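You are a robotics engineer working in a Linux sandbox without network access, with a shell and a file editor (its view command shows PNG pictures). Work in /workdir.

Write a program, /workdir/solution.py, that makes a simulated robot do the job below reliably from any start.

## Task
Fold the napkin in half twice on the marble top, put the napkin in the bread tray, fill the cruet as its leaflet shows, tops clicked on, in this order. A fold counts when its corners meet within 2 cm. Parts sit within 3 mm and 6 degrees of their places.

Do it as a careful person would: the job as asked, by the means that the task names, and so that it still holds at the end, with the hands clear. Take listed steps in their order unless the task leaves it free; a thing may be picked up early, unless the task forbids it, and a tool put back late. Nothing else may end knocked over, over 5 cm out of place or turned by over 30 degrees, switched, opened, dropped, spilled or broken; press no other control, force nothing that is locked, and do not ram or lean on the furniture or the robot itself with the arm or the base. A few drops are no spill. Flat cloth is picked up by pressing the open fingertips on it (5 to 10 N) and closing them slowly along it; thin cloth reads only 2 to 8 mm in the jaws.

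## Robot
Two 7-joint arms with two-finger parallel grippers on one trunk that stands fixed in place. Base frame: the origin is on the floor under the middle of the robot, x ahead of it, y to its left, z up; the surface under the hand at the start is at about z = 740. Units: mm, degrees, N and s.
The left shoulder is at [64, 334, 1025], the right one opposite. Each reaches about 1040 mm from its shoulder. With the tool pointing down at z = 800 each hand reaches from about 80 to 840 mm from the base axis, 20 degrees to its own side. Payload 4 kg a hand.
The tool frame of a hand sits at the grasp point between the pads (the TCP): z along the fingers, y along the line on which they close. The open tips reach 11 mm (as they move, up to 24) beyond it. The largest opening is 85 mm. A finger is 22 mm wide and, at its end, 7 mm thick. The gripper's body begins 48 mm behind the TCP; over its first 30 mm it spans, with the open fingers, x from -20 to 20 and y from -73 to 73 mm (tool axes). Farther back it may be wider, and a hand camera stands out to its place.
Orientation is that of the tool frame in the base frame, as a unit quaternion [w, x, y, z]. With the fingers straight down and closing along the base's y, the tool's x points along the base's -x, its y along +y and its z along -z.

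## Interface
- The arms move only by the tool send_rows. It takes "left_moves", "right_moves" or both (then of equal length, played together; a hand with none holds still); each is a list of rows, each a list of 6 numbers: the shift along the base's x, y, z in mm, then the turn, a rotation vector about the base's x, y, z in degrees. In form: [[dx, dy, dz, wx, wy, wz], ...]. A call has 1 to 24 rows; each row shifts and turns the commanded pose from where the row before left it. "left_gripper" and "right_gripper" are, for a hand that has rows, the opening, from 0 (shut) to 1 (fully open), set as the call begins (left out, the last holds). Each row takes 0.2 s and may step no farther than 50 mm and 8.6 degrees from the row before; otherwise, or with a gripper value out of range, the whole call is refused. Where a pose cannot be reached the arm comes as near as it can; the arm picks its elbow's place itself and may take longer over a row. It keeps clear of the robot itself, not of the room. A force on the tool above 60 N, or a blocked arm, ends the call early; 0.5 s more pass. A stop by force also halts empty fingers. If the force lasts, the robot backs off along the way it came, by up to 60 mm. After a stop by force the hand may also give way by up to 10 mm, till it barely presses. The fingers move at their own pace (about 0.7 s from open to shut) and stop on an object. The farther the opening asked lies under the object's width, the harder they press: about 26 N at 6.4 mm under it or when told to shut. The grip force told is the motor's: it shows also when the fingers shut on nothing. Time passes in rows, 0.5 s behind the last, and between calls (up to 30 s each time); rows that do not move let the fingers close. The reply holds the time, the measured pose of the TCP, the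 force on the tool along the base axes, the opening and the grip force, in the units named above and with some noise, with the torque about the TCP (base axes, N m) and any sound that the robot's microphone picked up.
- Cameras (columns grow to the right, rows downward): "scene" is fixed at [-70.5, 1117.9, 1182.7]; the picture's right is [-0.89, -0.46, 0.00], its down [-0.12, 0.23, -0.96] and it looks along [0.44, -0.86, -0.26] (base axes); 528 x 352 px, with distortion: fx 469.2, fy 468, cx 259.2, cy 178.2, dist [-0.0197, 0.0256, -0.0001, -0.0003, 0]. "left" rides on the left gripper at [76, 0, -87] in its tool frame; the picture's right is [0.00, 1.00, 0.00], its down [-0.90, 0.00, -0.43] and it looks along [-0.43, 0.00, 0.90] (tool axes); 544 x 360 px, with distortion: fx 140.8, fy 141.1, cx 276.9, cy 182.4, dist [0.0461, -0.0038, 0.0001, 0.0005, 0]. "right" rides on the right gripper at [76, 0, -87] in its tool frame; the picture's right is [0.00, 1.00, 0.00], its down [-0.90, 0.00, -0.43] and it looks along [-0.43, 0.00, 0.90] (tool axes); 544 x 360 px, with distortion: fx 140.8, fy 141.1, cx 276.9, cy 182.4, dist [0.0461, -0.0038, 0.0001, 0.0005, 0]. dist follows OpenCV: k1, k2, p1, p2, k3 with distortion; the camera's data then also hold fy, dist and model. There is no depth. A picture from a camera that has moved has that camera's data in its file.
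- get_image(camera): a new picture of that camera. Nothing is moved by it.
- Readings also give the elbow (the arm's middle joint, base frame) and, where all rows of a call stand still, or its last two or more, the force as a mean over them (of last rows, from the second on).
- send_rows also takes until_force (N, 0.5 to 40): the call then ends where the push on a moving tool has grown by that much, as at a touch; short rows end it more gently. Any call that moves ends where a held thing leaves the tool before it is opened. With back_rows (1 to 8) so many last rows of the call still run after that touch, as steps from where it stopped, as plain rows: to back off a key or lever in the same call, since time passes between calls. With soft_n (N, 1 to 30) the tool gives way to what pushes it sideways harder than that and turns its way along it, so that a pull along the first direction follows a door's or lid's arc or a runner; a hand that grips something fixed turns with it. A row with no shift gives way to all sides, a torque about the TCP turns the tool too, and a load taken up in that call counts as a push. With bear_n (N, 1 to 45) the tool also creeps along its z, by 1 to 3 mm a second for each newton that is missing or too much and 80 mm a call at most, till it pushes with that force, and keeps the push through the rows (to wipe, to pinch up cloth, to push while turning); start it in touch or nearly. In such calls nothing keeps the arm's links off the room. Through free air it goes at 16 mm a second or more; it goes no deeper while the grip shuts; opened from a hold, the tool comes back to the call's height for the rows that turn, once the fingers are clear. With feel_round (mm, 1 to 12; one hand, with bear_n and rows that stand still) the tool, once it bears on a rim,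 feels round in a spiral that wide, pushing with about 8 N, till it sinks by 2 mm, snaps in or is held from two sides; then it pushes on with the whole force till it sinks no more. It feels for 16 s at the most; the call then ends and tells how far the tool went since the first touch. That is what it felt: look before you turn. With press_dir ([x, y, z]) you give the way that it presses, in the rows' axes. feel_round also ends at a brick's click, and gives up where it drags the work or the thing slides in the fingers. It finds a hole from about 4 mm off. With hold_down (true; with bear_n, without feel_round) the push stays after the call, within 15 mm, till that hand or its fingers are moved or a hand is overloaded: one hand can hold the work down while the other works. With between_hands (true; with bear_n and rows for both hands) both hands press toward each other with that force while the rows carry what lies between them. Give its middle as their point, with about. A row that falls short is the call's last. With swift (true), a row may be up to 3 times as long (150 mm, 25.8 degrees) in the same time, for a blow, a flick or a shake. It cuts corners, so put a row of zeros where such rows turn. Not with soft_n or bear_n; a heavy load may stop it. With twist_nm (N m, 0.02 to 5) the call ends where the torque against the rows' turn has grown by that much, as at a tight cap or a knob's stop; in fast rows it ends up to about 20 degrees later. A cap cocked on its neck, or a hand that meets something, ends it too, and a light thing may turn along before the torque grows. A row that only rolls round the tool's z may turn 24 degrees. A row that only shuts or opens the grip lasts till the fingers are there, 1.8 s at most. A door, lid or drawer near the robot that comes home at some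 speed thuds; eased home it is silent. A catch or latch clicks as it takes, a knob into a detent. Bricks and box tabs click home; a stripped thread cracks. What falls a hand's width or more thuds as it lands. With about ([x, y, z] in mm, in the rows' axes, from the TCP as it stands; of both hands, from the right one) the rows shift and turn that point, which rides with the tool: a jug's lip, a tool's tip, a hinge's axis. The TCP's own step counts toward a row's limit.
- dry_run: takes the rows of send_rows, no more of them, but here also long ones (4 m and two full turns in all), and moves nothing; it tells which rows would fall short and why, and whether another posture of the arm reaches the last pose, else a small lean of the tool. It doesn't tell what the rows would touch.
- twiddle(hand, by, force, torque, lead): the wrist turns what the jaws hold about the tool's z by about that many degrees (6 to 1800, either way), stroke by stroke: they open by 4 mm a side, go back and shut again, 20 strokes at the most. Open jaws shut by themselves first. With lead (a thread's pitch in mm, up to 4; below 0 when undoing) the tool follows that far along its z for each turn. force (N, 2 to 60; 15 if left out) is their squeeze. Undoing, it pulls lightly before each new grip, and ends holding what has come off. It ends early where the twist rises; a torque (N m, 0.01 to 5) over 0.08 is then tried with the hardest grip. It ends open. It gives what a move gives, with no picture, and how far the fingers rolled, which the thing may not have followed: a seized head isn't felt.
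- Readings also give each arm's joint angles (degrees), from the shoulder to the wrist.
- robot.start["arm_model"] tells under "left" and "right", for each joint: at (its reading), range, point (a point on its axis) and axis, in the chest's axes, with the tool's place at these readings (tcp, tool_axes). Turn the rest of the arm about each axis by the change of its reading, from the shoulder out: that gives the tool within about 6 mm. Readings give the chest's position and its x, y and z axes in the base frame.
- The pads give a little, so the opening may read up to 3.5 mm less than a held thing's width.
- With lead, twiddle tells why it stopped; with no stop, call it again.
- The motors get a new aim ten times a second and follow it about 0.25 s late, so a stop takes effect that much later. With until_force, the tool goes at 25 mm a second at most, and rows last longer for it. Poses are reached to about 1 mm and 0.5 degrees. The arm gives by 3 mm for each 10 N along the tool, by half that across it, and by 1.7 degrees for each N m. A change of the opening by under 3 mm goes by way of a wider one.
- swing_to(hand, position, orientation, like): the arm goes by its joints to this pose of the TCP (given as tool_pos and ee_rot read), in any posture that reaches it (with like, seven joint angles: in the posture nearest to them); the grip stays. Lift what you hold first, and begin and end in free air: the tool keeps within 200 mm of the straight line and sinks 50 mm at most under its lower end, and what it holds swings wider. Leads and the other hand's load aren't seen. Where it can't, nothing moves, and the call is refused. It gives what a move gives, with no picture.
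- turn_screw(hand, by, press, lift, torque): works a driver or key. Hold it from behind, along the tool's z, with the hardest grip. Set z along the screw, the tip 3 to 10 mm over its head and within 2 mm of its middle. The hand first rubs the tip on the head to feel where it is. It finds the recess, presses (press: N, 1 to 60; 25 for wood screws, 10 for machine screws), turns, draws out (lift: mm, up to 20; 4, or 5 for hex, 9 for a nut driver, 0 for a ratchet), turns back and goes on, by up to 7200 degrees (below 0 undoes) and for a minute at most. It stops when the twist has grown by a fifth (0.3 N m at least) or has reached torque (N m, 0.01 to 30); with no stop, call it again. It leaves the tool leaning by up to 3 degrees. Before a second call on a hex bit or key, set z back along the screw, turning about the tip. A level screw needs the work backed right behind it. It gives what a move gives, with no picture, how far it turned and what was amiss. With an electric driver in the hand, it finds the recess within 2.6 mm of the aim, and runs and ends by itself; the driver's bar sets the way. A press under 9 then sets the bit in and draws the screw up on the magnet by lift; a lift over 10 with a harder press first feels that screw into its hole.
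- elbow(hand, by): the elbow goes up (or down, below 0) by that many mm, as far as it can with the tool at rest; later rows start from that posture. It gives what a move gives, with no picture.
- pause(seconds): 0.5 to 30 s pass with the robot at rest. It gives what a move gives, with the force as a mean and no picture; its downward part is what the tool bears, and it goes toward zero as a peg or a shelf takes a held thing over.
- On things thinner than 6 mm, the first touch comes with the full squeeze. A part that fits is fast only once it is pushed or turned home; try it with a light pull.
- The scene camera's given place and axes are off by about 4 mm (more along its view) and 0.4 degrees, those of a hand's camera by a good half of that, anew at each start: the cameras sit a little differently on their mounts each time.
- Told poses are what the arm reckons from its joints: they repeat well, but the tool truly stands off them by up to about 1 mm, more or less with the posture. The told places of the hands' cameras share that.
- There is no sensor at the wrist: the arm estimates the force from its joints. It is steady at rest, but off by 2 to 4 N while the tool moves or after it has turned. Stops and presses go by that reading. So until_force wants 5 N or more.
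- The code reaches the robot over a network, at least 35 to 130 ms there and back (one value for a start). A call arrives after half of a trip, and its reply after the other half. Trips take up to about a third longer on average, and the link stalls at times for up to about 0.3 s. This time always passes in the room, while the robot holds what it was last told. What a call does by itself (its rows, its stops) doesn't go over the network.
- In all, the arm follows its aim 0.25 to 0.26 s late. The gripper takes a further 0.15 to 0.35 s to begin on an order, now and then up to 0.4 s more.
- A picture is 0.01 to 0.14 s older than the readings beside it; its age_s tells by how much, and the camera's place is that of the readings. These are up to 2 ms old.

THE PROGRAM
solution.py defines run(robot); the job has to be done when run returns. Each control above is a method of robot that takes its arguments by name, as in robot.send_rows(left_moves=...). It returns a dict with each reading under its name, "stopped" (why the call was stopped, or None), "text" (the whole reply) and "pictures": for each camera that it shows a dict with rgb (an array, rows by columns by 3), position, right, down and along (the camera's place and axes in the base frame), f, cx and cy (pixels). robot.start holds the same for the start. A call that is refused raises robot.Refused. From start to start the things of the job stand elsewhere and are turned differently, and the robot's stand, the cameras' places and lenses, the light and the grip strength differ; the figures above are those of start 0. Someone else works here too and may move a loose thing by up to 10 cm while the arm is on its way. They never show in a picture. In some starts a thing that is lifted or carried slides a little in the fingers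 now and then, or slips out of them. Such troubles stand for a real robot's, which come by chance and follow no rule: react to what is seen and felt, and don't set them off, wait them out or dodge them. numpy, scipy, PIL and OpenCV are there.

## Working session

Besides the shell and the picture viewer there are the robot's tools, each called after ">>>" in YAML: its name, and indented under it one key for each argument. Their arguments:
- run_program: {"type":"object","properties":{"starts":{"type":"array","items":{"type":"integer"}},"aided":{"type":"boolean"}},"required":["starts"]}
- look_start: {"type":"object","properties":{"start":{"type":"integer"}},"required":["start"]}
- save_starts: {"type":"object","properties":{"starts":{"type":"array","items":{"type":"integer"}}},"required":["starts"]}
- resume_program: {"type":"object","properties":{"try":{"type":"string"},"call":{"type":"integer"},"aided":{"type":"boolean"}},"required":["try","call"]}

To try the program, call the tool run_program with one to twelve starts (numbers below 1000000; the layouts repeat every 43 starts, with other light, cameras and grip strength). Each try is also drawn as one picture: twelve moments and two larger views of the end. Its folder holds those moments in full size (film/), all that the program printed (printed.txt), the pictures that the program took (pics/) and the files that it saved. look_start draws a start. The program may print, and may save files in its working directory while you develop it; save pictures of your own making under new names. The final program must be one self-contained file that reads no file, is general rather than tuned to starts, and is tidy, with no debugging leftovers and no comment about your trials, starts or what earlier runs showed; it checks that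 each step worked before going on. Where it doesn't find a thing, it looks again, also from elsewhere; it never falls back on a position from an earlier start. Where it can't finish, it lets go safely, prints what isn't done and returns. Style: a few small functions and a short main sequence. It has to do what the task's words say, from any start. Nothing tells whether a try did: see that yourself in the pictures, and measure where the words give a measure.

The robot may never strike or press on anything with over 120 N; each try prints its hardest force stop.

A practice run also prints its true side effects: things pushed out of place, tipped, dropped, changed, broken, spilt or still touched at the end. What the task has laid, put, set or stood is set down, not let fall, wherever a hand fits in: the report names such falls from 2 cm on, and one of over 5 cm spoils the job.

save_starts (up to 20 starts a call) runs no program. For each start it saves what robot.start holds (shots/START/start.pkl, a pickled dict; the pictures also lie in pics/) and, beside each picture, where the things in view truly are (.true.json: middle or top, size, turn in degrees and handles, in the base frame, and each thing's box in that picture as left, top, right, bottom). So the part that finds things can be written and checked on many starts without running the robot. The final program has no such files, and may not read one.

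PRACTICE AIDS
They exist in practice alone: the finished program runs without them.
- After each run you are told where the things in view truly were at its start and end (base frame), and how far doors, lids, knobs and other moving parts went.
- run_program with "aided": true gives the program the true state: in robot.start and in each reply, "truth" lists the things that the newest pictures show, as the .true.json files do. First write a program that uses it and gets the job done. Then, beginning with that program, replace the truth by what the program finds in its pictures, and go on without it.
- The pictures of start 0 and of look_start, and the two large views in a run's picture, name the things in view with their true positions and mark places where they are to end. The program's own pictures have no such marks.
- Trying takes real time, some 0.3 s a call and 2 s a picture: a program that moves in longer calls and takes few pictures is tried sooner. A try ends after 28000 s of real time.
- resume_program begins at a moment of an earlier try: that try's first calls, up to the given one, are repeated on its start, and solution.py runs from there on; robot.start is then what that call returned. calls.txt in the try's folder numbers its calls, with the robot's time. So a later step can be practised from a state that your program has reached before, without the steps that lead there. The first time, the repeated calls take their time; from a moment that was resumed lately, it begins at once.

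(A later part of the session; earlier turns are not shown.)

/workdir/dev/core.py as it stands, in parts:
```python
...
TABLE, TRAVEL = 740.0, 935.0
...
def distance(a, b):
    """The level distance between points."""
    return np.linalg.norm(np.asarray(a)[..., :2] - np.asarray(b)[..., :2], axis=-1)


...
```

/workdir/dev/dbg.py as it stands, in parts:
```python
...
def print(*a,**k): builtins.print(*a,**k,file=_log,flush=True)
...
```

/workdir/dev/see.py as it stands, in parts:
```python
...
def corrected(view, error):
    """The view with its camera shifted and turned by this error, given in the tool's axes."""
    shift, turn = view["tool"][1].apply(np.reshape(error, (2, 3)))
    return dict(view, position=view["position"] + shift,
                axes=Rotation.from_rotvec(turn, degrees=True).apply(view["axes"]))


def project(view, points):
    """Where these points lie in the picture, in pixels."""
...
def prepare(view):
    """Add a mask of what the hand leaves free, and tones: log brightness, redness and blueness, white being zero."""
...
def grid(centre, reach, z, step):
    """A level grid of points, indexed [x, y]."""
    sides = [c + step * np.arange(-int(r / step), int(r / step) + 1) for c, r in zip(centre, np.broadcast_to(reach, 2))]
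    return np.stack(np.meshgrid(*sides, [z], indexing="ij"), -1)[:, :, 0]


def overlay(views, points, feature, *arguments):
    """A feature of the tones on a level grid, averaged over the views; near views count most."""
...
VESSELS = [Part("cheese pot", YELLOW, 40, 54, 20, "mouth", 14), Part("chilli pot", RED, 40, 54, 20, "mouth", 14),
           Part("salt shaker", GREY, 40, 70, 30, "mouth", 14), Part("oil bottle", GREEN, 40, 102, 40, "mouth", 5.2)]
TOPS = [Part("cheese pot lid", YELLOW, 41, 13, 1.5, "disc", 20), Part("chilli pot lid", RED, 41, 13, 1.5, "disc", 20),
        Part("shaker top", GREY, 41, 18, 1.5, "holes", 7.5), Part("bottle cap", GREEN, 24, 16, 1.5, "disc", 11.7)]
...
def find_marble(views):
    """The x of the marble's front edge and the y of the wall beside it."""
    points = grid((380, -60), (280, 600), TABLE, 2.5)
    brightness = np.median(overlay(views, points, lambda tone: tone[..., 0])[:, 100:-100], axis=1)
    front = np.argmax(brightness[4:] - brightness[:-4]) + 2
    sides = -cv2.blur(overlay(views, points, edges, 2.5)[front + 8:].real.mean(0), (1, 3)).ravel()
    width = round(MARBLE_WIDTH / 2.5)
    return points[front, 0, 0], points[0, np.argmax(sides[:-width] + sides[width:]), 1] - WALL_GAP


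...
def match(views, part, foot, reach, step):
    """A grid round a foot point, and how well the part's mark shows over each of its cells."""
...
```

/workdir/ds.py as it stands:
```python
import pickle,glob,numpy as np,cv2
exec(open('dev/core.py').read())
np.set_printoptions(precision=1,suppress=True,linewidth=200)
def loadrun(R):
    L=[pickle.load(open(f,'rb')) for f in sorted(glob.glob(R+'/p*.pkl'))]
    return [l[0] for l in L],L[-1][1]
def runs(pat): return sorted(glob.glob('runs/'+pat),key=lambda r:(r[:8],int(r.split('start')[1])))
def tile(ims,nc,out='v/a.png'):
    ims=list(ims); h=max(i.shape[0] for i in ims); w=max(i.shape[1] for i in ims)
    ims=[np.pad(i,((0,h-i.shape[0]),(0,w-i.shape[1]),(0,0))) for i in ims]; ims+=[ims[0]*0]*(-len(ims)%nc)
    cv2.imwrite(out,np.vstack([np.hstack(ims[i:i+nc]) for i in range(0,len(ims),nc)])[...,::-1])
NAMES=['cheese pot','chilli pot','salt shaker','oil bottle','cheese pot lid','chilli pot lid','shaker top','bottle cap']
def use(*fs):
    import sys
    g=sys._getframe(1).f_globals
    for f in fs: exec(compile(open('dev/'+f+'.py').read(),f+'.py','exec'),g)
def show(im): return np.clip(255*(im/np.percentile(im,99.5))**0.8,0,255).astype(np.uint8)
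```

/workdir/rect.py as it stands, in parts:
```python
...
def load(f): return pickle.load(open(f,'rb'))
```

```bash
cd /workdir && echo == 12; cat runs/024_start12/log.txt | cut -c1-230 | sed -n '2,6p'; grep -n "shaker top" -A3 runs/024_start12/log.txt | cut -c1-230 | sed -n 1,30p; echo == 9; cut -c1-200 runs/024_start9/log.txt | sed -n 2,62p; for s in 2 7; do grep "pin shaker top" runs/024_start$s/log.txt; done
```

```text
== 12
 32 p06 cal [0.59, 0.91, 1.12, 0.23, -0.41, -0.23] nan 0
  #STOP 37.1 stopped in row 9 (right hand): the force on the tool passed its limit at 60 N (the readings are from after the [450.0, 300.0, 1000.1] [381.0, -425.6, 903.1]
  #STOP 40.0 stopped in row 4 (right hand): the force on the tool passed its limit at 60 N (the readings are from after the [449.9, 299.8, 1000.9] [559.1, -425.8, 904.7]
 45 p12 survey ['2.5', '1.5', '1.5', '1.8', '2.7', '1.1', '1.8', '2.7']
 45 p12 plan cheese pot (0, -151, -152) room 41 16
66:249 p32 plan shaker top (0, -149, -151) room 28 14
67:     pin shaker top 0.19 None
68-251 p33 pick None 57.6 ('true', array([ -3.4,   0.1, 194.1]), 0)
69:252 p33 LEFT shaker top [517.0, -370.0, 749.0] [740.0, 758.0] 0
70-  #STOP 254.5 stopped in row 5 (right hand): the force on the tool passed its limit at 68 N (the readings are from after the [450.1, 300.6, 1000.2] [400.8, -426.0, 908.9]
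71-  #STOP 257.6 stopped in row 3 (right hand): the force on the tool passed its limit at 60 N (the readings are from after the [449.7, 299.8, 999.6] [528.2, -427.5, 904.0]
72-263 p39 survey ['0.5', '2.5']
73:263 p39 plan shaker top (0, -149, -151) room 27 14
74:     pin shaker top 0.24 (array([-4.8,  1.9]), array([-4.8,  2.4]))
75:     pin shaker top 0.19 None
76-271 p41 pick None 57.2 ('true', array([46.8, 21.2, 49.4]), 0)
77:276 p41 LEFT shaker top [590.0, -359.0, 749.0] [740.0, 758.0] 0
78-  #STOP 278.0 stopped in row 5 (right hand): the force on the tool passed its limit at 65 N (the readings are from after the [449.8, 298.9, 1000.3] [369.5, -427.6, 904.4]
79-285 p47 survey ['1.8', '2.7']
80:285 p47 plan shaker top (0, -137, -151) room 20 14
81:     pin shaker top 0.10 None
82-292 p48 pick None 57.2 ('true', array([ -2. ,   3.9, 195.5]), 0)
83:293 p48 LEFT shaker top [590.0, -359.0, 749.0] [740.0, 758.0] 0
84-  #STOP 296.1 stopped in row 7 (right hand): the force on the tool passed its limit at 60 N (the readings are from after the [450.2, 299.7, 1000.5] [361.8, -405.5, 905.5]
85-304 p54 survey ['1.8', '2.5']
86:304 p54 plan shaker top (0, -137, -151) room 20 14
87:     pin shaker top 0.15 None
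88-311 p55 pick None 57.2 ('true', array([ -4.7,   1.3, 194.5]), 0)
89:312 p55 LEFT shaker top [590.0, -359.0, 749.0] [740.0, 758.0] 0
90-324 p61 survey ['1.8', '2.5']
== 9
 39 p06 cal [3.35, 0.88, -1.91, 0.27, -0.39, -0.3] nan 0
 51 p12 survey ['cheese pot', '2.2', '2.0', '2.2', '2.2', '3.0', '2.0', '4.0']
 60 p12 LEFT cheese pot [440.0, -474.0, 767.0] [740.0, 794.0] 0
 71 p18 survey ['cheese pot', '2.2', '2.0', '2.2', '2.2', '3.0', '2.0', '4.0']
 80 p18 LEFT cheese pot [440.0, -474.0, 767.0] [740.0, 794.0] 0
 89 p24 survey ['1.0', '2.2', '2.0', '2.2', '2.2', '3.0', '2.0', '3.0']
 89 p24 plan cheese pot (-8, -145, -94) room 6 16
     pin cheese pot 0.28 (array([-3.2,  0.2]), array([-4.2,  0.2]))
     pin cheese pot 0.31 (array([2.7, 0.3]), array([-1.4,  0.5]))
110 p26 pick [ 3.9 -0.  42.6] 40.1 ('true', array([ 3.9,  1. , 42.9]), 0)
     pin well 0.62 (array([ 2. , -1.4]), '')
120 p27 lower -0.8 [-2.0, -1.9, 2.2] ('true', array([ 2.9,  1.9, 41.9]), 0)
124 p27 LEFT cheese pot [735.0, -388.0, 773.0] [746.0, 800.0] 0
124 p27 plan chilli pot (0, -151, -149) room 28 8
     pin chilli pot 0.44 (array([-0.4, -0.6]), array([-2.4,  0.4]))
     pin chilli pot 0.00 None
129 p29 pick None 56.0 ('true', array([-87.5, -15.3,  87.6]), 0)
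133 p29 LEFT chilli pot [534.0, -283.0, 767.0] [740.0, 794.0] 0
145 p35 survey ['3.0', '2.0', '2.2', '2.2', '3.0', '2.0', '3.0']
145 p35 plan chilli pot (0, -93, -149) room 22 8
     pin chilli pot 0.37 (array([ 0.8, -0.9]), array([-2.2, -0.9]))
     pin chilli pot 0.47 (array([0.5, 2.1]), array([-1.7,  1.2]))
166 p37 pick [-0.3  0.  42.1] 39.1 ('true', array([-2.2,  1. , 42.1]), 0)
     pin well 0.65 (array([-0.2, -1.6]), '')
174 p38 lower 15.4 [0.8, 0.2, -0.4] ('true', array([-1.4,  0.7, 41.5]), 0)
178 p38 LEFT chilli pot [744.0, -449.0, 778.0] [739.0, 816.0] 45
178 p38 plan salt shaker (0, -150, -175) room 26 24
     pin salt shaker 0.49 (array([-0.5,  0.3]), array([-2.5,  0.3]))
     pin salt shaker 0.56 (array([ 1.5, -0. ]), array([-1. ,  0.3]))
191 p40 pick [-0.6  0.  51.4] 40.1 ('true', array([-0.2,  0.5, 51.3]), 0)
     pin well 0.59 (array([0.5, 0.1]), '')
199 p41 lower 13.7 [-1.5, 0.4, -0.6] ('true', array([-0.2,  0.5, 51.1]), 0)
204 p41 LEFT salt shaker [666.0, -388.0, 781.0] [746.0, 816.0] 0
204 p41 plan oil bottle (0, -150, -141) room 65 13
     pin oil bottle 0.98 (array([ 0.8, -1.4]), array([-1.2, -0.4]))
     pin oil bottle 0.98 (array([1.1, 0.1]), array([-0.1, -0.3]))
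218 p43 pick [ 0.2 -0.  62.5] 39.1 ('true', array([ 0.1, -0.3, 62.7]), 0)
     pin well 0.58 (array([-1.1, -0.5]), '')
229 p44 lower -0.1 [1.4, 0.9, 5.4] ('true', array([-0. ,  0.9, 62.4]), 0)
234 p44 LEFT oil bottle [667.0, -456.0, 797.0] [746.0, 848.0] 0
234 p44 plan cheese pot lid (0, -150, -134) room 25 17
     pin cheese pot lid 0.49 (array([-0.7, -0.2]), array([-2.7,  0.8]))
     pin cheese pot lid 0.50 (array([ 1.5, -0. ]), array([-1.2,  0.8]))
246 p46 pick [ 1.  -0.  24.4] 40.9 ('true', array([ 1.4,  0.5, 24.3]), 0)
     pin cheese pot 0.42 (array([-2.5,  1.7]), array([-2.7,  1.4]))
OFFSET (0, 2.5)
254 p47 lower 7.6 [-0.1, 1.2, 0.3] ('true', array([ 0.9,  0.9, 24. ]), 0)
stopped in row 11 (right hand): the force on the tool changed by as much as was asked; the commanded pose now lies on the row's line, as far along as the tool got
  #STOP 265.1 stopped in row 2 (right hand): it sank and bears again, or is held from two sides; the commanded pose is now t [450.0, 300.2, 999.9] [733.6, -386.0, 815.8]
  #TXT 265.1 the right tool went since the first touch: [1.5, 2.3, -8.1]
  #TXT 265.1 heard: snap
265 p47 felt stopped in row 2 (right hand): it sank and bears again, or is held from two sides; the commanded pose is now the measured one h [ 4.   0.2 -0.6] [-2.6, 0.0, 1.2] ('true', array([ 1.1,  0.
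269 p47 LEFT cheese pot lid [735.0, -386.0, 799.0] [792.0, 806.0] 0
276 p47 pressed None 11.899999999999977 [-8.1, -0.3, 21.3]
11.899999999999977 [-8.0, -0.1, 21.3]
END [735.0, -386.0, 799.0] [792.0, 806.0] 0 [735.0, -386.0, 773.0] [702.0, -421.0, 751.0]
279 p48 plan chilli pot lid (0, -151, -149) room 26 8
     pin chilli pot lid 0.58 (array([ 0.1, -0.3]), array([-2.9, -0.3]))
     pin chilli pot lid 0.57 (array([ 1.8, -0.2]), array([-1.2, -0.5]))
292 p50 pick [ 0.1 -0.  21.9] 40.9 ('true', array([ 0.7, -0.4, 22.3]), 0)
     pin chilli pot 0.06 None
```

```bash
cd /workdir && for s in 0 1 3 6 13 14 17; do echo "== $s"; grep -E "FOLD|pinch|diag|^    |off|STOP|TXT" runs/024_start$s/log.txt | grep -v "  pin " | cut -c1-150 ; done
```

```text
== 0
 85 p17 pinch True [2.3, 2.0]
 98 p19 FOLD pull 0 [[0, 1, 3], [4, 7, 0]] max 8 753.0 0.52
118 p21 pinch True [3.2]
131 p22 FOLD pull 0 [[3, 6, 0], [5, -8, 0], [4, -1, 3]] max 14 760.0 0.26
161 p26 pinch True [4.1]
    161 p27 pinched [[1, 6, 0], [5, -7, 10], [4, 2, 7]] max 16 788.0 0.22
    163 p28 up [[0, 6, 0], [6, -8, 0], [6, 1, 2]] max 15 867.0 0.15
diag 53 from [474.6  28.3 860.  -43.    0. ] tray [595.5 268. ]
    166 p29 -150 [[-1, 6, 0], [5, -10, 0], [4, -4, 2]] max 17 868.0 0.15
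    168 p30 -100 [[0, 6, 0], [4, -11, 0], [3, -3, 2]] max 17 838.0 0.18
    171 p31 67 [[-2, 4, 1], [-5, -6, 13], [-6, 2, 10]] max 16 808.0 0.21
    172 p32 87 [[-2, 4, 1], [-5, -7, 7], [-6, 2, 6]] max 13 781.0 0.22
    175 p33 done [[-1, 4, 1], [-4, -8, 1], [-5, 2, 3]] max 12 776.0 0.25
off [12. -2.]
== 1
 85 p17 pinch True [2.4, 2.4]
102 p19 FOLD pull 100 [[3, -2, 0], [0, 1, 3]] max 3 752.0 0.51
128 p22 pinch True [5.9]
141 p23 FOLD pull 0 [[-1, 1, 1], [-2, -1, 1], [-2, 3, 3]] max 4 755.0 0.26
172 p27 pinch True [2.9]
    172 p28 pinched [[-1, 1, 1], [-1, 0, 2], [-1, 7, 3]] max 7 787.0 0.21
    174 p29 up [[-1, 1, 0], [0, 0, 1], [-3, 5, 3]] max 7 865.0 0.12
diag 77 from [520.   78.2 860.  -38.9   0. ] tray [716. 316.]
    178 p30 -150 [[1, 1, 0], [3, -1, 1], [2, 8, 1]] max 9 864.0 0.12
    180 p31 -100 [[1, 1, 1], [3, -1, 2], [1, 6, 3]] max 7 834.0 0.15
    183 p32 67 [[-9, -1, 1], [-8, -1, 2], [-10, 6, 3]] max 12 806.0 0.19
    185 p33 87 [[-9, -1, 1], [-7, 0, 1], [-10, 8, 2]] max 13 783.0 0.19
    188 p34 done [[-9, 0, 1], [-8, 0, 1], [-10, 7, 2]] max 12 778.0 0.21
off [-6.  5.]
== 3
 88 p16 pinch True [2.4, 2.4]
102 p18 FOLD pull 0 [[4, -2, 0], [-1, 2, 3]] max 4 753.0 0.51
123 p20 pinch True [4.1]
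136 p21 FOLD pull 0 [[0, 2, 1], [2, -2, 3], [0, 1, 6]] max 6 756.0 0.27
167 p25 pinch True [2.7]
    167 p26 pinched [[0, 1, 1], [-1, 1, 14], [-1, 8, 12]] max 14 785.0 0.21
    169 p27 up [[0, 1, 0], [2, -2, 1], [-2, 3, 3]] max 6 861.0 0.13
diag 25 from [417.2  13.7 860.  -29.2   0. ] tray [642.5 280. ]
    173 p28 -150 [[1, 1, 0], [2, -2, 1], [-3, 1, 3]] max 5 863.0 0.11
    175 p29 -100 [[0, 1, 1], [0, -2, 2], [-5, 2, 3]] max 6 833.0 0.15
    178 p30 67 [[-12, -2, 1], [-13, -4, 1], [-18, 3, 3]] max 18 805.0 0.19
    180 p31 87 [[-13, -3, 1], [-13, -3, 2], [-19, 5, 3]] max 19 781.0 0.2
    183 p32 done [[-13, -3, 1], [-13, -3, 2], [-16, 4, 3]] max 16 777.0 0.22
off [ 4. 11.]
== 6
 94 p16 pinch True [2.0, 2.3]
107 p18 FOLD pull 0 [[4, -3, 0], [-1, 1, 4]] max 4 752.0 0.51
130 p20 pinch True [3.2]
143 p21 FOLD pull 0 [[-1, 2, 1], [-4, -12, 2], [-1, -6, 5]] max 14 761.0 0.26
169 p25 pinch True [2.9]
    169 p26 pinched [[-2, 2, 1], [-3, -11, 4], [-2, -3, 6]] max 13 788.0 0.23
    171 p27 up [[-2, 2, 1], [1, -11, 1], [1, -3, 3]] max 13 867.0 0.15
diag 65 from [437.3  52.2 860.  -33.5   0. ] tray [542.5 318. ]
    174 p28 -150 [[-2, 1, 1], [1, -15, 0], [1, -7, 2]] max 16 867.0 0.14
    175 p29 -100 [[-4, 0, 1], [-5, -15, 2], [-4, -7, 3]] max 16 837.0 0.18
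    179 p30 67 [[-4, 0, 1], [-11, -11, 10], [-10, -3, 11]] max 18 807.0 0.22
    180 p31 87 [[-3, 0, 1], [-10, -11, 6], [-8, -2, 9]] max 16 780.0 0.23
    183 p32 done [[-4, 0, 1], [-11, -11, 2], [-10, -3, 8]] max 15 776.0 0.26
off [7. 1.]
== 13
 89 p16 pinch True [2.0, 2.5]
102 p18 FOLD pull 0 [[4, -4, 0], [1, 0, 3]] max 5 754.0 0.51
126 p20 pinch True [3.5]
139 p21 FOLD pull 0 [[-1, 1, 1], [-1, -4, 2], [-8, -1, 4]] max 8 757.0 0.26
167 p25 pinch True [3.2]
    167 p26 pinched [[-1, 1, 1], [-2, 2, 14], [-5, 8, 11]] max 14 784.0 0.21
    169 p27 up [[0, 2, 1], [-2, 1, 1], [-5, 8, 4]] max 10 863.0 0.13
diag 149 from [445.8  51.1 860.  -27.7   0. ] tray [447. 312.]
    173 p28 -150 [[2, 5, 1], [0, 3, 1], [-1, 11, 3]] max 11 863.0 0.13
    175 p29 -100 [[0, 5, 1], [-2, 3, 1], [-5, 10, 3]] max 11 833.0 0.16
    178 p30 67 [[-2, 3, 1], [-3, 3, 2], [-4, 13, 3]] max 14 803.0 0.2
    180 p31 87 [[-2, 3, 1], [-5, 2, 2], [-6, 14, 3]] max 15 779.0 0.22
    183 p32 done [[-3, 2, 1], [-5, 2, 2], [-5, 13, 3]] max 13 774.0 0.24
off [-4.  0.]
== 14
121 p20 pinch True [2.1, 2.1]
136 p22 FOLD pull 60 [[2, -3, 0], [-1, 2, 2]] max 3 752.0 0.51
157 p25 pinch True [3.6]
170 p26 FOLD pull 0 [[-1, 2, 1], [-1, -5, 1], [-1, -1, 4]] max 7 757.0 0.26
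200 p30 pinch True [3.1]
    200 p31 pinched [[-1, 2, 1], [-3, -3, 2], [-4, 6, 3]] max 8 785.0 0.21
    202 p32 up [[0, 3, 1], [-6, 1, 1], [-3, 7, 3]] max 8 865.0 0.13
diag 47 from [523.9  51.  860.  -38.    0. ] tray [700.5 306. ]
    205 p33 -150 [[-1, 2, 1], [-6, -5, 0], [-7, -1, 2]] max 8 864.0 0.13
    207 p34 -100 [[-2, 4, 1], [-7, -2, 2], [-9, 3, 3]] max 9 834.0 0.17
    210 p35 67 [[-4, 2, 1], [-7, -4, 2], [-8, 4, 3]] max 9 804.0 0.2
    211 p36 87 [[-4, 1, 1], [-7, -4, 2], [-8, 4, 3]] max 9 783.0 0.21
    214 p37 done [[-3, 1, 1], [-7, -4, 2], [-8, 3, 3]] max 9 779.0 0.23
off [11.  1.]
== 17
 96 p16 pinch True [2.5, 2.5]
110 p18 FOLD pull 0 [[4, -3, 0], [-2, 2, 1]] max 5 752.0 0.51
136 p20 pinch True [4.0]
149 p21 FOLD pull 0 [[-2, 1, 1], [-5, -7, 4], [-16, -3, 11]] max 19 762.0 0.26
179 p25 pinch True [4.4]
    179 p26 pinched [[-2, 1, 1], [-2, -2, 10], [-9, 3, 9]] max 12 782.0 0.21
    181 p27 up [[-1, 0, 1], [-6, -4, 1], [-12, 3, 3]] max 12 861.0 0.15
diag 119 from [472.   37.4 860.  -39.8   0. ] tray [439.5 256. ]
    184 p28 -150 [[-1, 0, 1], [-7, -4, 1], [-11, 4, 3]] max 11 861.0 0.14
    185 p29 -100 [[-1, 1, 1], [-5, -2, 1], [-11, 4, 2]] max 11 831.0 0.17
    189 p30 67 [[-5, -1, 1], [-7, -1, 12], [-9, 6, 10]] max 14 801.0 0.2
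    190 p31 87 [[-5, 0, 1], [-7, -1, 3], [-10, 5, 4]] max 12 779.0 0.21
    193 p32 done [[-5, 0, 1], [-7, -2, 3], [-11, 4, 3]] max 11 778.0 0.23
off [-2.  7.]
```

```bash
cd /workdir && for s in 4 47 90 133 176 219; do echo "== $s"; tail -7 runs/018_start$s/printed.txt | cut -c1-110 | grep -E "laid|done|SPREAD|^[0-9]"; done; cat t10.py; cat > /tmp/a.py <<'E'
from ds import *
use('see','job')
for R in runs('021_*')+runs('023_*')+runs('024_*'):
    L=[pickle.load(open(f'{R}/p00{i}.pkl','rb')) for i in (1,2)]
    T=pickle.load(open(sorted(glob.glob(R+'/p*.pkl'))[-1],'rb'))[1]; m=T['marble top']['top']
    f,w=find_marble([prepare(l[0]) for l in L]); print(R[5:],'%.0f %.0f'%(f-m[0]+350,w-m[1]+485),end=' | ')
E
PYTHONPATH=. python3 /tmp/a.py
```

```text
== 4
laid [[5, 27, 17], [-9, 14, 24], [-1, 18, 25]] 779.0 0.22
done [[4, 27, 17], [-9, 14, 25], [-1, 18, 25]] 778.0 0.24
SPREAD 31
== 47
laid [[-2, 4, 0], [-1, 7, 2], [15, 7, 2]] 779.0 0.22
done [[-2, 4, 0], [-1, 7, 2], [14, 6, 3]] 779.0 0.23
SPREAD 15
== 90
laid [[0, 6, 1], [-2, 9, 2], [13, 7, 3]] 778.0 0.21
done [[0, 5, 1], [-2, 8, 2], [13, 7, 3]] 776.0 0.24
SPREAD 15
== 133
laid [[2, 3, 1], [1, 3, 2], [17, 4, 3]] 779.0 0.21
done [[2, 3, 1], [1, 3, 2], [15, 3, 3]] 777.0 0.23
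SPREAD 16
== 176
laid [[0, 3, 1], [-6, 9, 2], [-5, 13, 3]] 783.0 0.2
done [[0, 2, 1], [-6, 8, 2], [-5, 12, 3]] 780.0 0.23
SPREAD 12
== 219
laid [[4, 9, 2], [-2, 14, 3], [19, 5, 7]] 788.0 0.18
done [[2, 9, 1], [-5, 14, 1], [11, 5, 3]] 789.0 0.19
SPREAD 18
from ds import *
use('see')
import time
np.set_printoptions(precision=1)
X=np.load('v/cal.npy')
for s,R in enumerate(runs('021*')):
    V,T=loadrun(R); V=[prepare(v) for v in V]; M=T['marble top']['top']
    f,w=find_marble(V[:2]); W=find_wells(V[1:2],(f+320,w+200),(100,130)); S=T['cruet stand']
    Wt=WELLS*complex(*heading(S['yaw']+90))+complex(*S['centre'][:2])
    c,a=outline(find_cloth([V[2]])); ct=np.array(T['napkin']['own_corners'])[[3,0,1,2],:2]
    print(R[-7:],round(f-M[0]+350),round(w-M[1]+485),'wells',abs(W@[1,1j,0]-Wt),'nap',(c-ct).round().ravel(),round(a-bearing([1,-1,-1,1]@ct),1))
    V=[prepare(corrected(v,X[s])) for v in V[3:]]; out=[]; t0=time.time(); taken=[(S['centre'],80)]
    for p in VESSELS+TOPS:
        P,Sc=match(V,p,np.array([f+235,w/2,740]),(215,-w/2-20),1.); c=T[p.name]['centre']; d=distance(P,c)
        for q,r in taken: Sc[distance(P,q)<r]=0
        out.append('%.2f/%.2f'%(Sc[d<4].max(),Sc[d>12].max())); taken.append((c,32))
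    print('     ',' '.join(out),'%.1f'%(time.time()-t0))Traceback (most recent call last):
  File "/tmp/a.py", line 1, in <module>
    from ds import *
  File "/workdir/ds.py", line 1, in <module>
    import pickle,glob,numpy as np,cv2
ModuleNotFoundError: No module named 'cv2'
```

```bash
cd /workdir && cat > /tmp/b.py <<'E'
from ds import *
use('see','job')
ims=[]
def crop(R,n,name,r=45):
    v,T,h,c=pickle.load(open(f'runs/{R}/p{n:03d}.pkl','rb')); p=project(v,np.array(T[name]['centre'])).astype(int)
    im=np.pad(v['rgb'],((r,r),(r,r),(0,0)))[max(p[1],0):p[1]+2*r,max(p[0],0):p[0]+2*r]
    return cv2.resize(im,(270,270),interpolation=cv2.INTER_CUBIC) if im.size else np.zeros((270,270,3),'u1')
for R,ns,name in (('024_start2',range(7,13),'shaker top'),('024_start7',range(7,13),'shaker top'),('024_start12',(7,8,33,40,48,55),'shaker top'),('024_start9',(7,8,9,12,25,26),'cheese pot')):
    ims+=[crop(R,n,name) for n in ns]
tile(ims,6)
E
PYTHONPATH=. python3 /tmp/b.py
```

```text
Traceback (most recent call last):
  File "/tmp/b.py", line 1, in <module>
    from ds import *
  File "/workdir/ds.py", line 1, in <module>
    import pickle,glob,numpy as np,cv2
ModuleNotFoundError: No module named 'cv2'
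```

View /workdir/v/a.png

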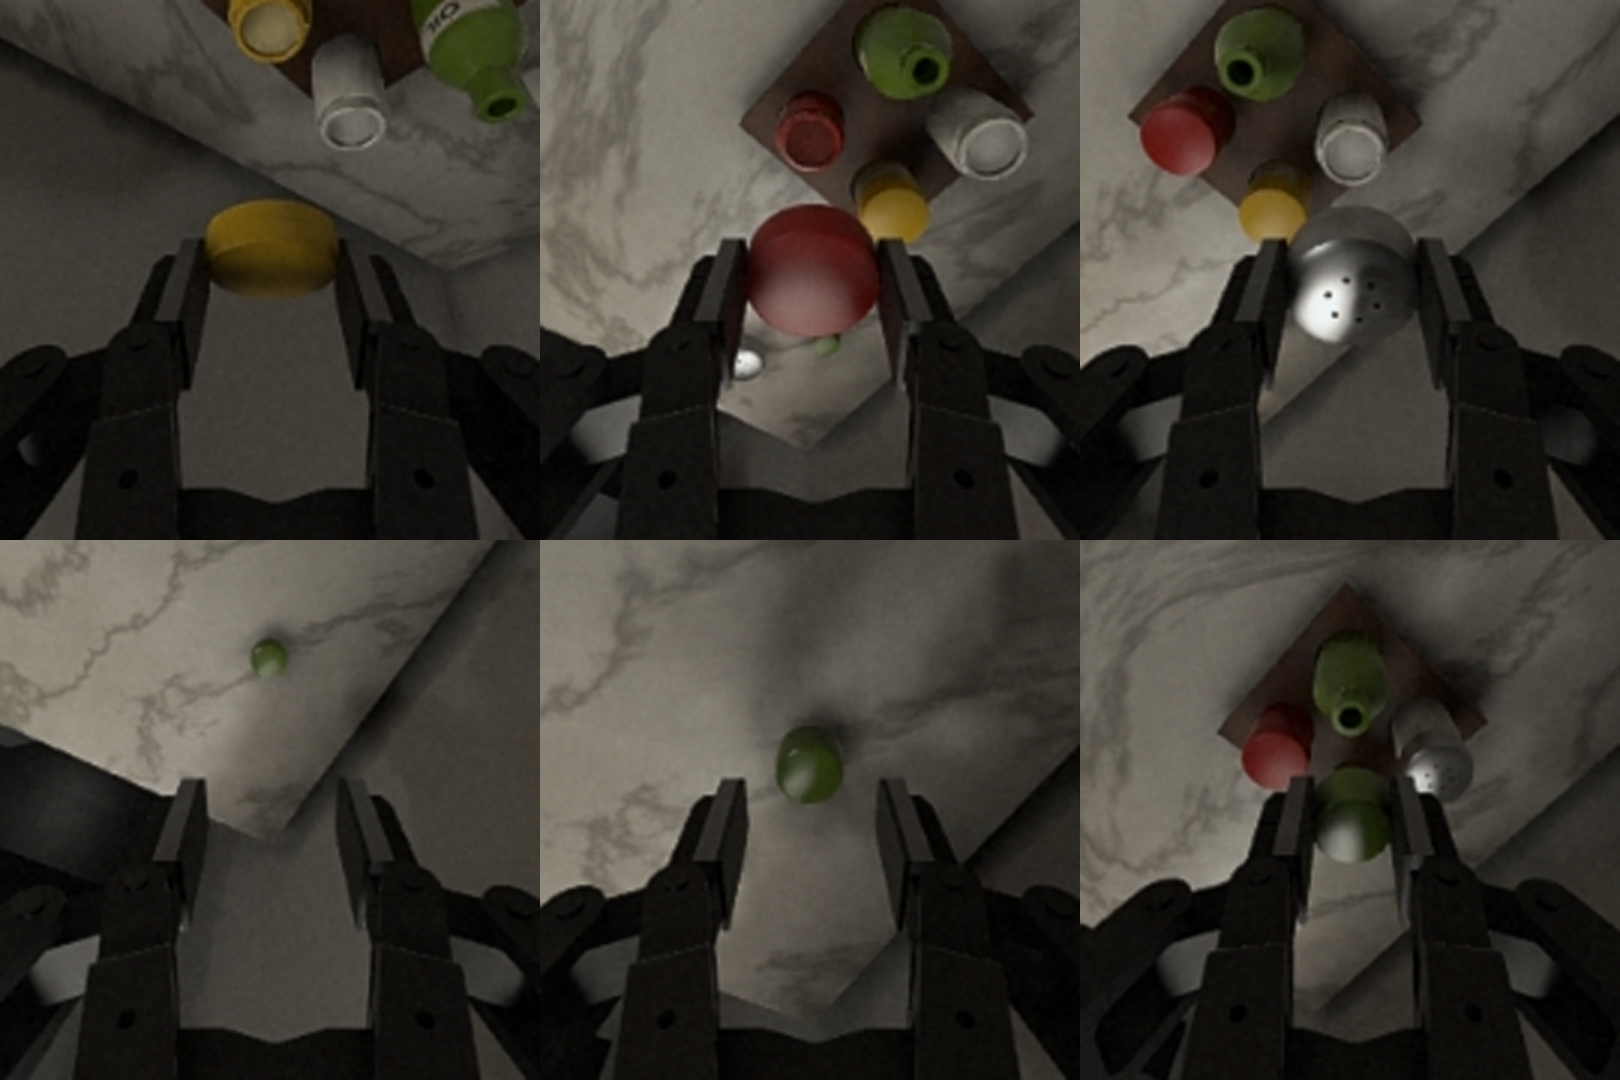

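```bash
cd /workdir && cp /tmp/a.py ta.py && cp /tmp/b.py tb.py && python3 ta.py && python3 tb.py
```

```text
021_start0 4 -2 | 021_start1 -3 2 | 021_start5 2 0 | 021_start8 -0 2 | 021_start10 -3 0 | 021_start15 3 -2 | 021_start16 -3 0 | 021_start19 -3 2 | 021_start23 -0 2 | 021_start25 -0 0 | 021_start37 2 2 | 021_start38 -3 0 | 023_start4 -0 0 | 023_start23 -0 2 | 023_start38 -3 0 | 024_start0 4 -2 | 024_start1 -3 2 | 024_start2 2 -2 | 024_start3 -0 2 | 024_start6 -0 -2 | 024_start7 -0 2 | 024_start9 2 0 | 024_start12 2 -68 | 024_start13 2 0 | 024_start14 0 0 | 024_start17 4 0 | 024_start38 -3 0 | 
```

View /workdir/v/a.png

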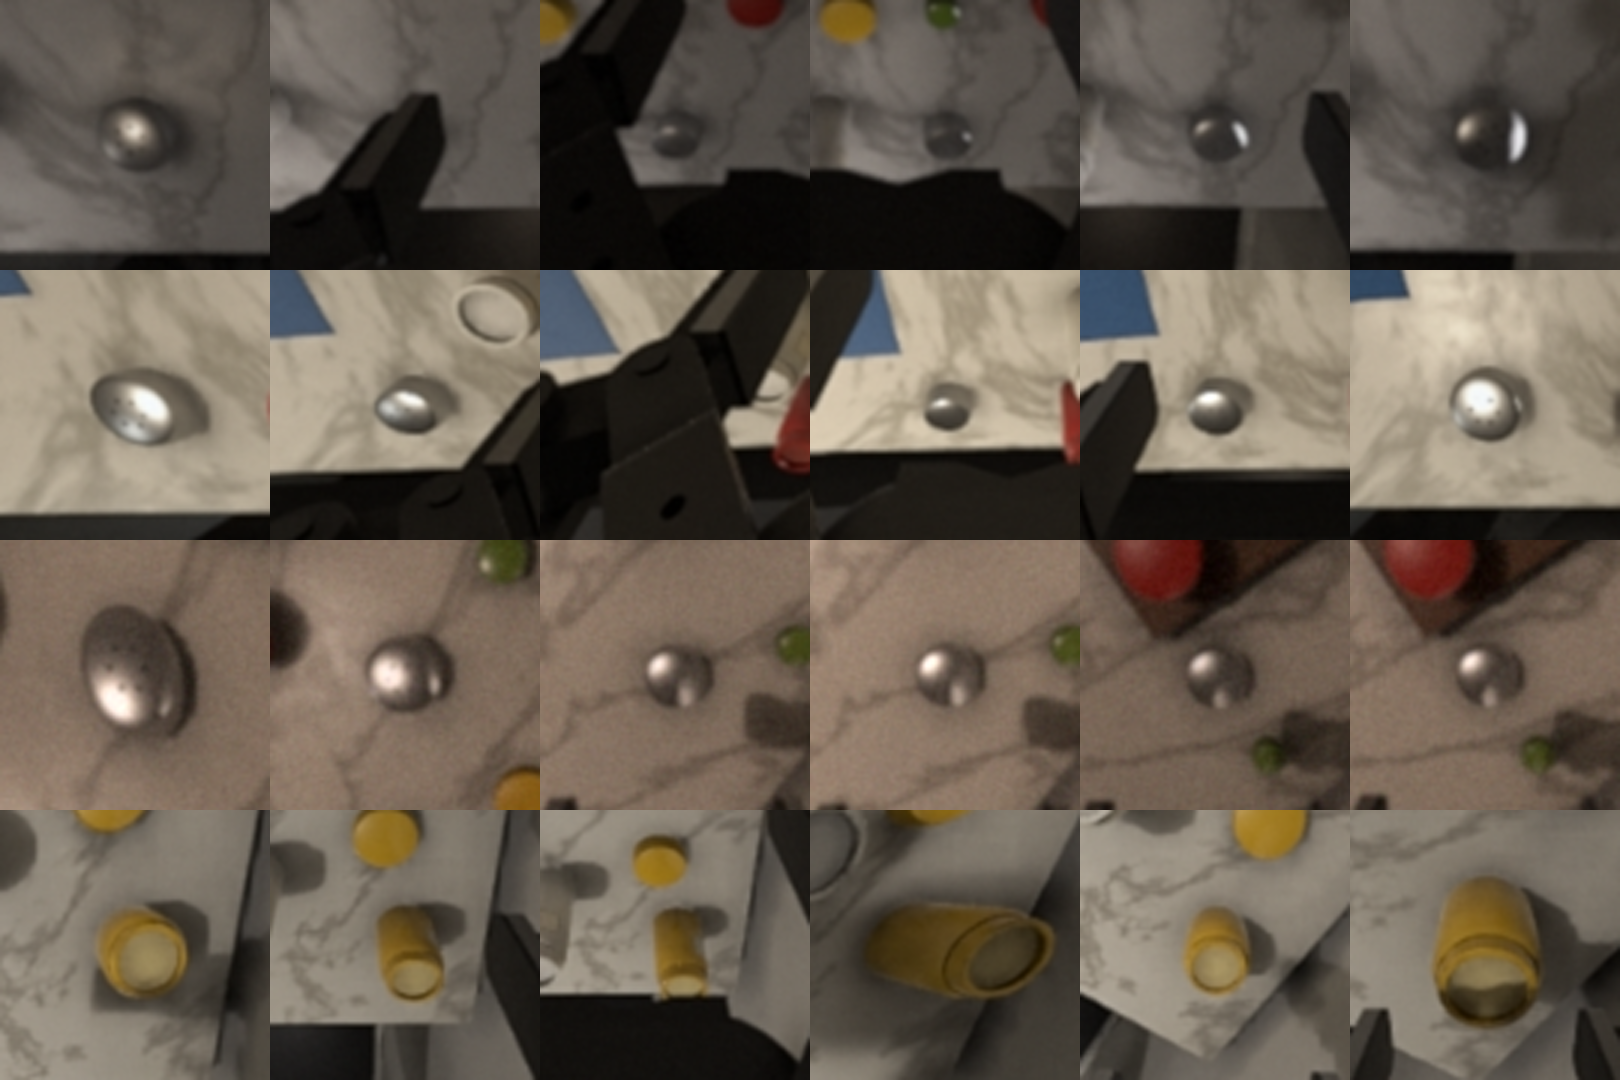

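```bash
cd /workdir && cat >> ds.py <<'E'
def pics(R): return [pickle.load(open(f,'rb')) for f in sorted(glob.glob(R+'/p*.pkl'))]
def surveys(prepare,corrected,pats=('023_*','024_*')):
    X=np.load('v/cal.npy'); seen=set()
    for pat in pats:
        for R in runs(pat):
            s=R.split('start')[1]
            if s in seen: continue
            seen.add(s); L=pics(R)
            k=[int(l.split()[1][1:]) for l in open(R+('/log.txt' if glob.glob(R+'/log.txt') else '/printed.txt')) if ' survey ' in l][0]
            yield R[5:],[prepare(l[0]) for l in L[k-6:k]],L[k-1][1]
    for i,R in enumerate(runs('021*')):
        if R.split('start')[1] in seen: continue
        V,T=loadrun(R); yield R[5:],[prepare(corrected(v,X[i])) for v in V[3:]],T
E
cat > tc.py <<'E'
from ds import *
use('see','job')
for n,V,T in surveys(prepare,corrected):
    M=T['marble top']['top']; f,w=M[0]-350,M[1]-485; out=[]; taken=[(T['cruet stand']['centre'],80)]
    for p in VESSELS+TOPS:
        if p.name not in T: out.append('    -    '); continue
        P,Sc=match(V,p,np.array([f+230,w+270,740]),(215,250),1.); c=T[p.name]['centre']; d=distance(P,c)
        for q,r in taken: Sc[distance(P,q)<r]=0
        out.append('%.2f/%.2f'%(Sc[d<5].max(),Sc[d>12].max())); taken.append((c,30))
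    print('%-12s'%n,len(V),' '.join(out))
E
time python3 tc.py; cat > ta.py <<'E'
from ds import *
use('see','job')
ims=[]
for R in ('024_start12','024_start13','024_start2','024_start7'):
    V=[prepare(l[0]) for l in pics('runs/'+R)[:2]]
    P=grid((480,-60),(380,700),TABLE,2.5)
    ims.append(show(np.exp(np.dstack([overlay(V,P,lambda t:t[...,0])]*3)))[::-1,::-1])
    ims.append(V[1]['rgb'][:305])
tile(ims,2)
E
python3 ta.py
```

```text
023_start4   6 0.45/0.08 0.51/0.08 0.49/0.19 0.87/0.31 0.46/0.09 0.50/0.12 0.39/0.10 0.36/0.04
023_start23  6 0.39/0.12 0.44/0.09 0.51/0.21 0.85/0.20 0.52/0.10 0.56/0.15 0.37/0.17 0.47/0.04
023_start38  6 0.44/0.08 0.59/0.11 0.55/0.17 0.87/0.20 0.48/0.18 0.56/0.14 0.44/0.08 0.41/0.05
024_start0   6 0.35/0.07 0.48/0.12 0.44/0.17 0.78/0.31 0.54/0.09 0.00/0.04 0.42/0.09 0.45/0.07
024_start1   6 0.53/0.09 0.31/0.14 0.40/0.16 0.69/0.30 0.48/0.08 0.55/0.12 0.48/0.13 0.46/0.13
024_start2   6 0.43/0.06 0.54/0.12 0.47/0.15 0.88/0.23 0.44/0.13 0.44/0.13 0.15/0.08 0.34/0.10
024_start3   6 0.36/0.07 0.53/0.12 0.52/0.21 0.91/0.22 0.50/0.09 0.54/0.14 0.15/0.06 0.45/0.06
024_start6   6 0.41/0.10 0.41/0.06 0.49/0.22 0.89/0.23 0.52/0.10 0.58/0.14 0.32/0.09 0.45/0.06
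024_start7   6 0.38/0.10 0.45/0.08 0.34/0.20 0.88/0.30 0.45/0.10 0.53/0.14 0.12/0.09 0.40/0.13
024_start9   6 0.21/0.09 0.40/0.10 0.43/0.16 0.76/0.40 0.50/0.11 0.59/0.12 0.23/0.12 0.45/0.39
024_start12  6 0.41/0.07 0.44/0.09 0.44/0.17 0.90/0.24 0.44/0.14 0.54/0.15 0.24/0.07 0.33/0.08
024_start13  6 0.36/0.08 0.48/0.10 0.35/0.18 0.82/0.34 0.49/0.14 0.53/0.11 0.38/0.10 0.44/0.33
024_start14  6 0.39/0.09 0.48/0.15 0.53/0.17 0.94/0.18 0.45/0.14 0.52/0.12 0.19/0.07 0.41/0.03
024_start17  6 0.42/0.07 0.55/0.08 0.47/0.21 0.86/0.21 0.51/0.12 0.53/0.12 0.40/0.10 0.36/0.11
021_start5   10 0.33/0.07 0.58/0.06 0.48/0.16 0.82/0.14 0.49/0.14 0.45/0.22 0.43/0.08 0.49/0.04
021_start8   10 0.43/0.10 0.49/0.12 0.59/0.22 0.88/0.10 0.54/0.10 0.50/0.13 0.55/0.10 0.43/0.05
021_start10  10 0.44/0.08 0.55/0.07 0.47/0.16 0.92/0.28 0.51/0.13 0.49/0.22 0.58/0.10 0.50/0.16
021_start15  10 0.39/0.09 0.50/0.07 0.61/0.19 0.83/0.17 0.42/0.11 0.49/0.15 0.48/0.08 0.41/0.06
021_start16  10 0.36/0.05 0.50/0.06 0.56/0.15 0.92/0.18 0.48/0.10 0.55/0.10 0.48/0.10 0.47/0.06
021_start19  10 0.47/0.07 0.54/0.11 0.53/0.16 0.87/0.25 0.51/0.10 0.53/0.09 0.47/0.09 0.36/0.12
021_start25  10 0.38/0.06 0.50/0.08 0.41/0.18 0.88/0.17 0.47/0.13 0.60/0.20 0.54/0.09 0.41/0.17
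021_start37  10 0.43/0.10 0.56/0.11 0.57/0.15 0.86/0.19 0.56/0.13 0.56/0.12 0.53/0.10 0.41/0.05
real	1m45.848s
user	1m41.343s
sys	0m14.124s
```

View /workdir/v/a.png

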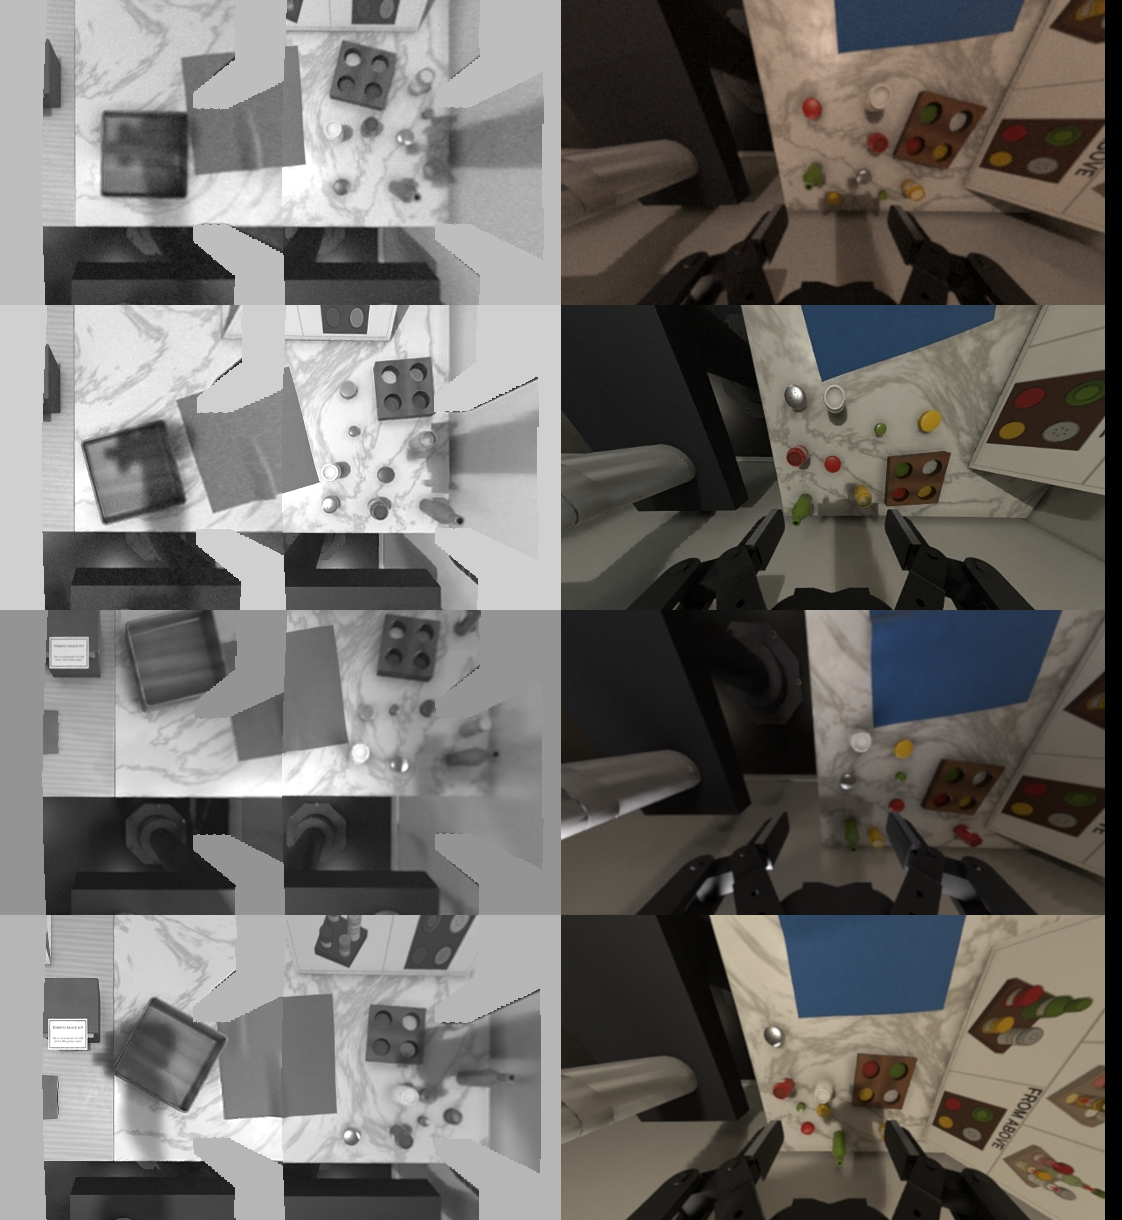

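```bash
cd /workdir && python3 - <<'E'
s=open('dev/see.py').read()
s=s.replace('''    points = grid((380, -60), (280, 600), TABLE, 2.5)
    brightness = np.median(overlay(views, points, lambda tone: tone[..., 0])[:, 100:-100], axis=1)
    front = np.argmax(brightness[4:] - brightness[:-4]) + 2
    sides = -cv2.blur(overlay(views, points, edges, 2.5)[front + 8:].real.mean(0), (1, 3)).ravel()
''','''    points = grid((550, -60), (450, 600), TABLE, 2.5)
    brightness = np.median(overlay(views, points, lambda tone: tone[..., 0])[:200, 100:-100], axis=1)
    front = np.argmax(brightness[4:] - brightness[:-4]) + 2
    sides = -np.median(cv2.blur(overlay(views, points, edges, 2.5).real, (3, 9))[front + 8:front + 220], axis=0)
''')
open('dev/see.py','w').write(s)
E
cat > ta.py <<'E'
from ds import *
use('see','job')
for R in runs('021_*')+runs('023_*')+runs('024_*'):
    L=[pickle.load(open(f'{R}/p00{i}.pkl','rb')) for i in (1,2)]
    T=pickle.load(open(sorted(glob.glob(R+'/p*.pkl'))[-1],'rb'))[1]; m=T['marble top']['top']; views=[prepare(l[0]) for l in L]
    f,w=find_marble(views)
    points = grid((550, -60), (450, 600), TABLE, 2.5); front=int((f-100)/2.5)
    sides = -np.median(cv2.blur(overlay(views, points, edges, 2.5).real, (3, 9))[front + 8:front + 220], axis=0); S=sides[:-376]+sides[376:]; k=np.argmax(S); d=abs(np.arange(len(S))-k)
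    print(R[5:],'%.0f %.0f  %.2f/%.2f'%(f-m[0]+350,w-m[1]+485,S[k],S[d>5].max()),end=' | ')
E
python3 ta.py
cat > tb.py <<'E'
from ds import *
use('see','job')
# rectified close looks at the steel top
ims=[]
for R in runs('023_*')+runs('024_*'):
    for v,T,h,c in pics(R):
        if h!='right' or 'shaker top' not in T: continue
        t=np.array(T['shaker top']['centre'])
        if t[2]<752 and distance(t,v['tool'][0])<25 and v['gap']<70:
            P=grid(t,32,750,.3); im=cv2.remap(v['rgb'],project(v,P).astype('f4'),None,cv2.INTER_CUBIC); ims.append(show(im))
tile(ims,7)
E
python3 tb.py
```

```text
021_start0 4 -2  0.53/0.02 | 021_start1 -3 2  0.63/0.05 | 021_start5 2 0  0.58/0.02 | 021_start8 -0 12  0.41/0.25 | 021_start10 -3 0  0.32/0.01 | 021_start15 3 -2  0.40/0.04 | 021_start16 -3 0  0.45/0.03 | 021_start19 -3 2  0.55/0.03 | 021_start23 -0 2  0.41/0.02 | 021_start25 -0 0  0.83/0.04 | 021_start37 2 2  0.63/0.03 | 021_start38 -3 0  0.69/0.02 | 023_start4 -0 0  0.64/0.05 | 023_start23 -0 2  0.45/0.02 | 023_start38 -3 0  0.74/0.02 | 024_start0 4 -2  0.54/0.02 | 024_start1 -3 2  0.62/0.05 | 024_start2 2 -2  0.27/0.01 | 024_start3 -0 2  0.41/0.01 | 024_start6 -0 -2  0.46/0.02 | 024_start7 -0 2  0.48/0.03 | 024_start9 2 -2  0.40/0.02 | 024_start12 2 0  0.41/0.02 | 024_start13 2 2  0.62/0.09 | 024_start14 0 0  0.67/0.03 | 024_start17 4 2  0.52/0.02 | 024_start38 -3 0  0.69/0.02 | 
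```

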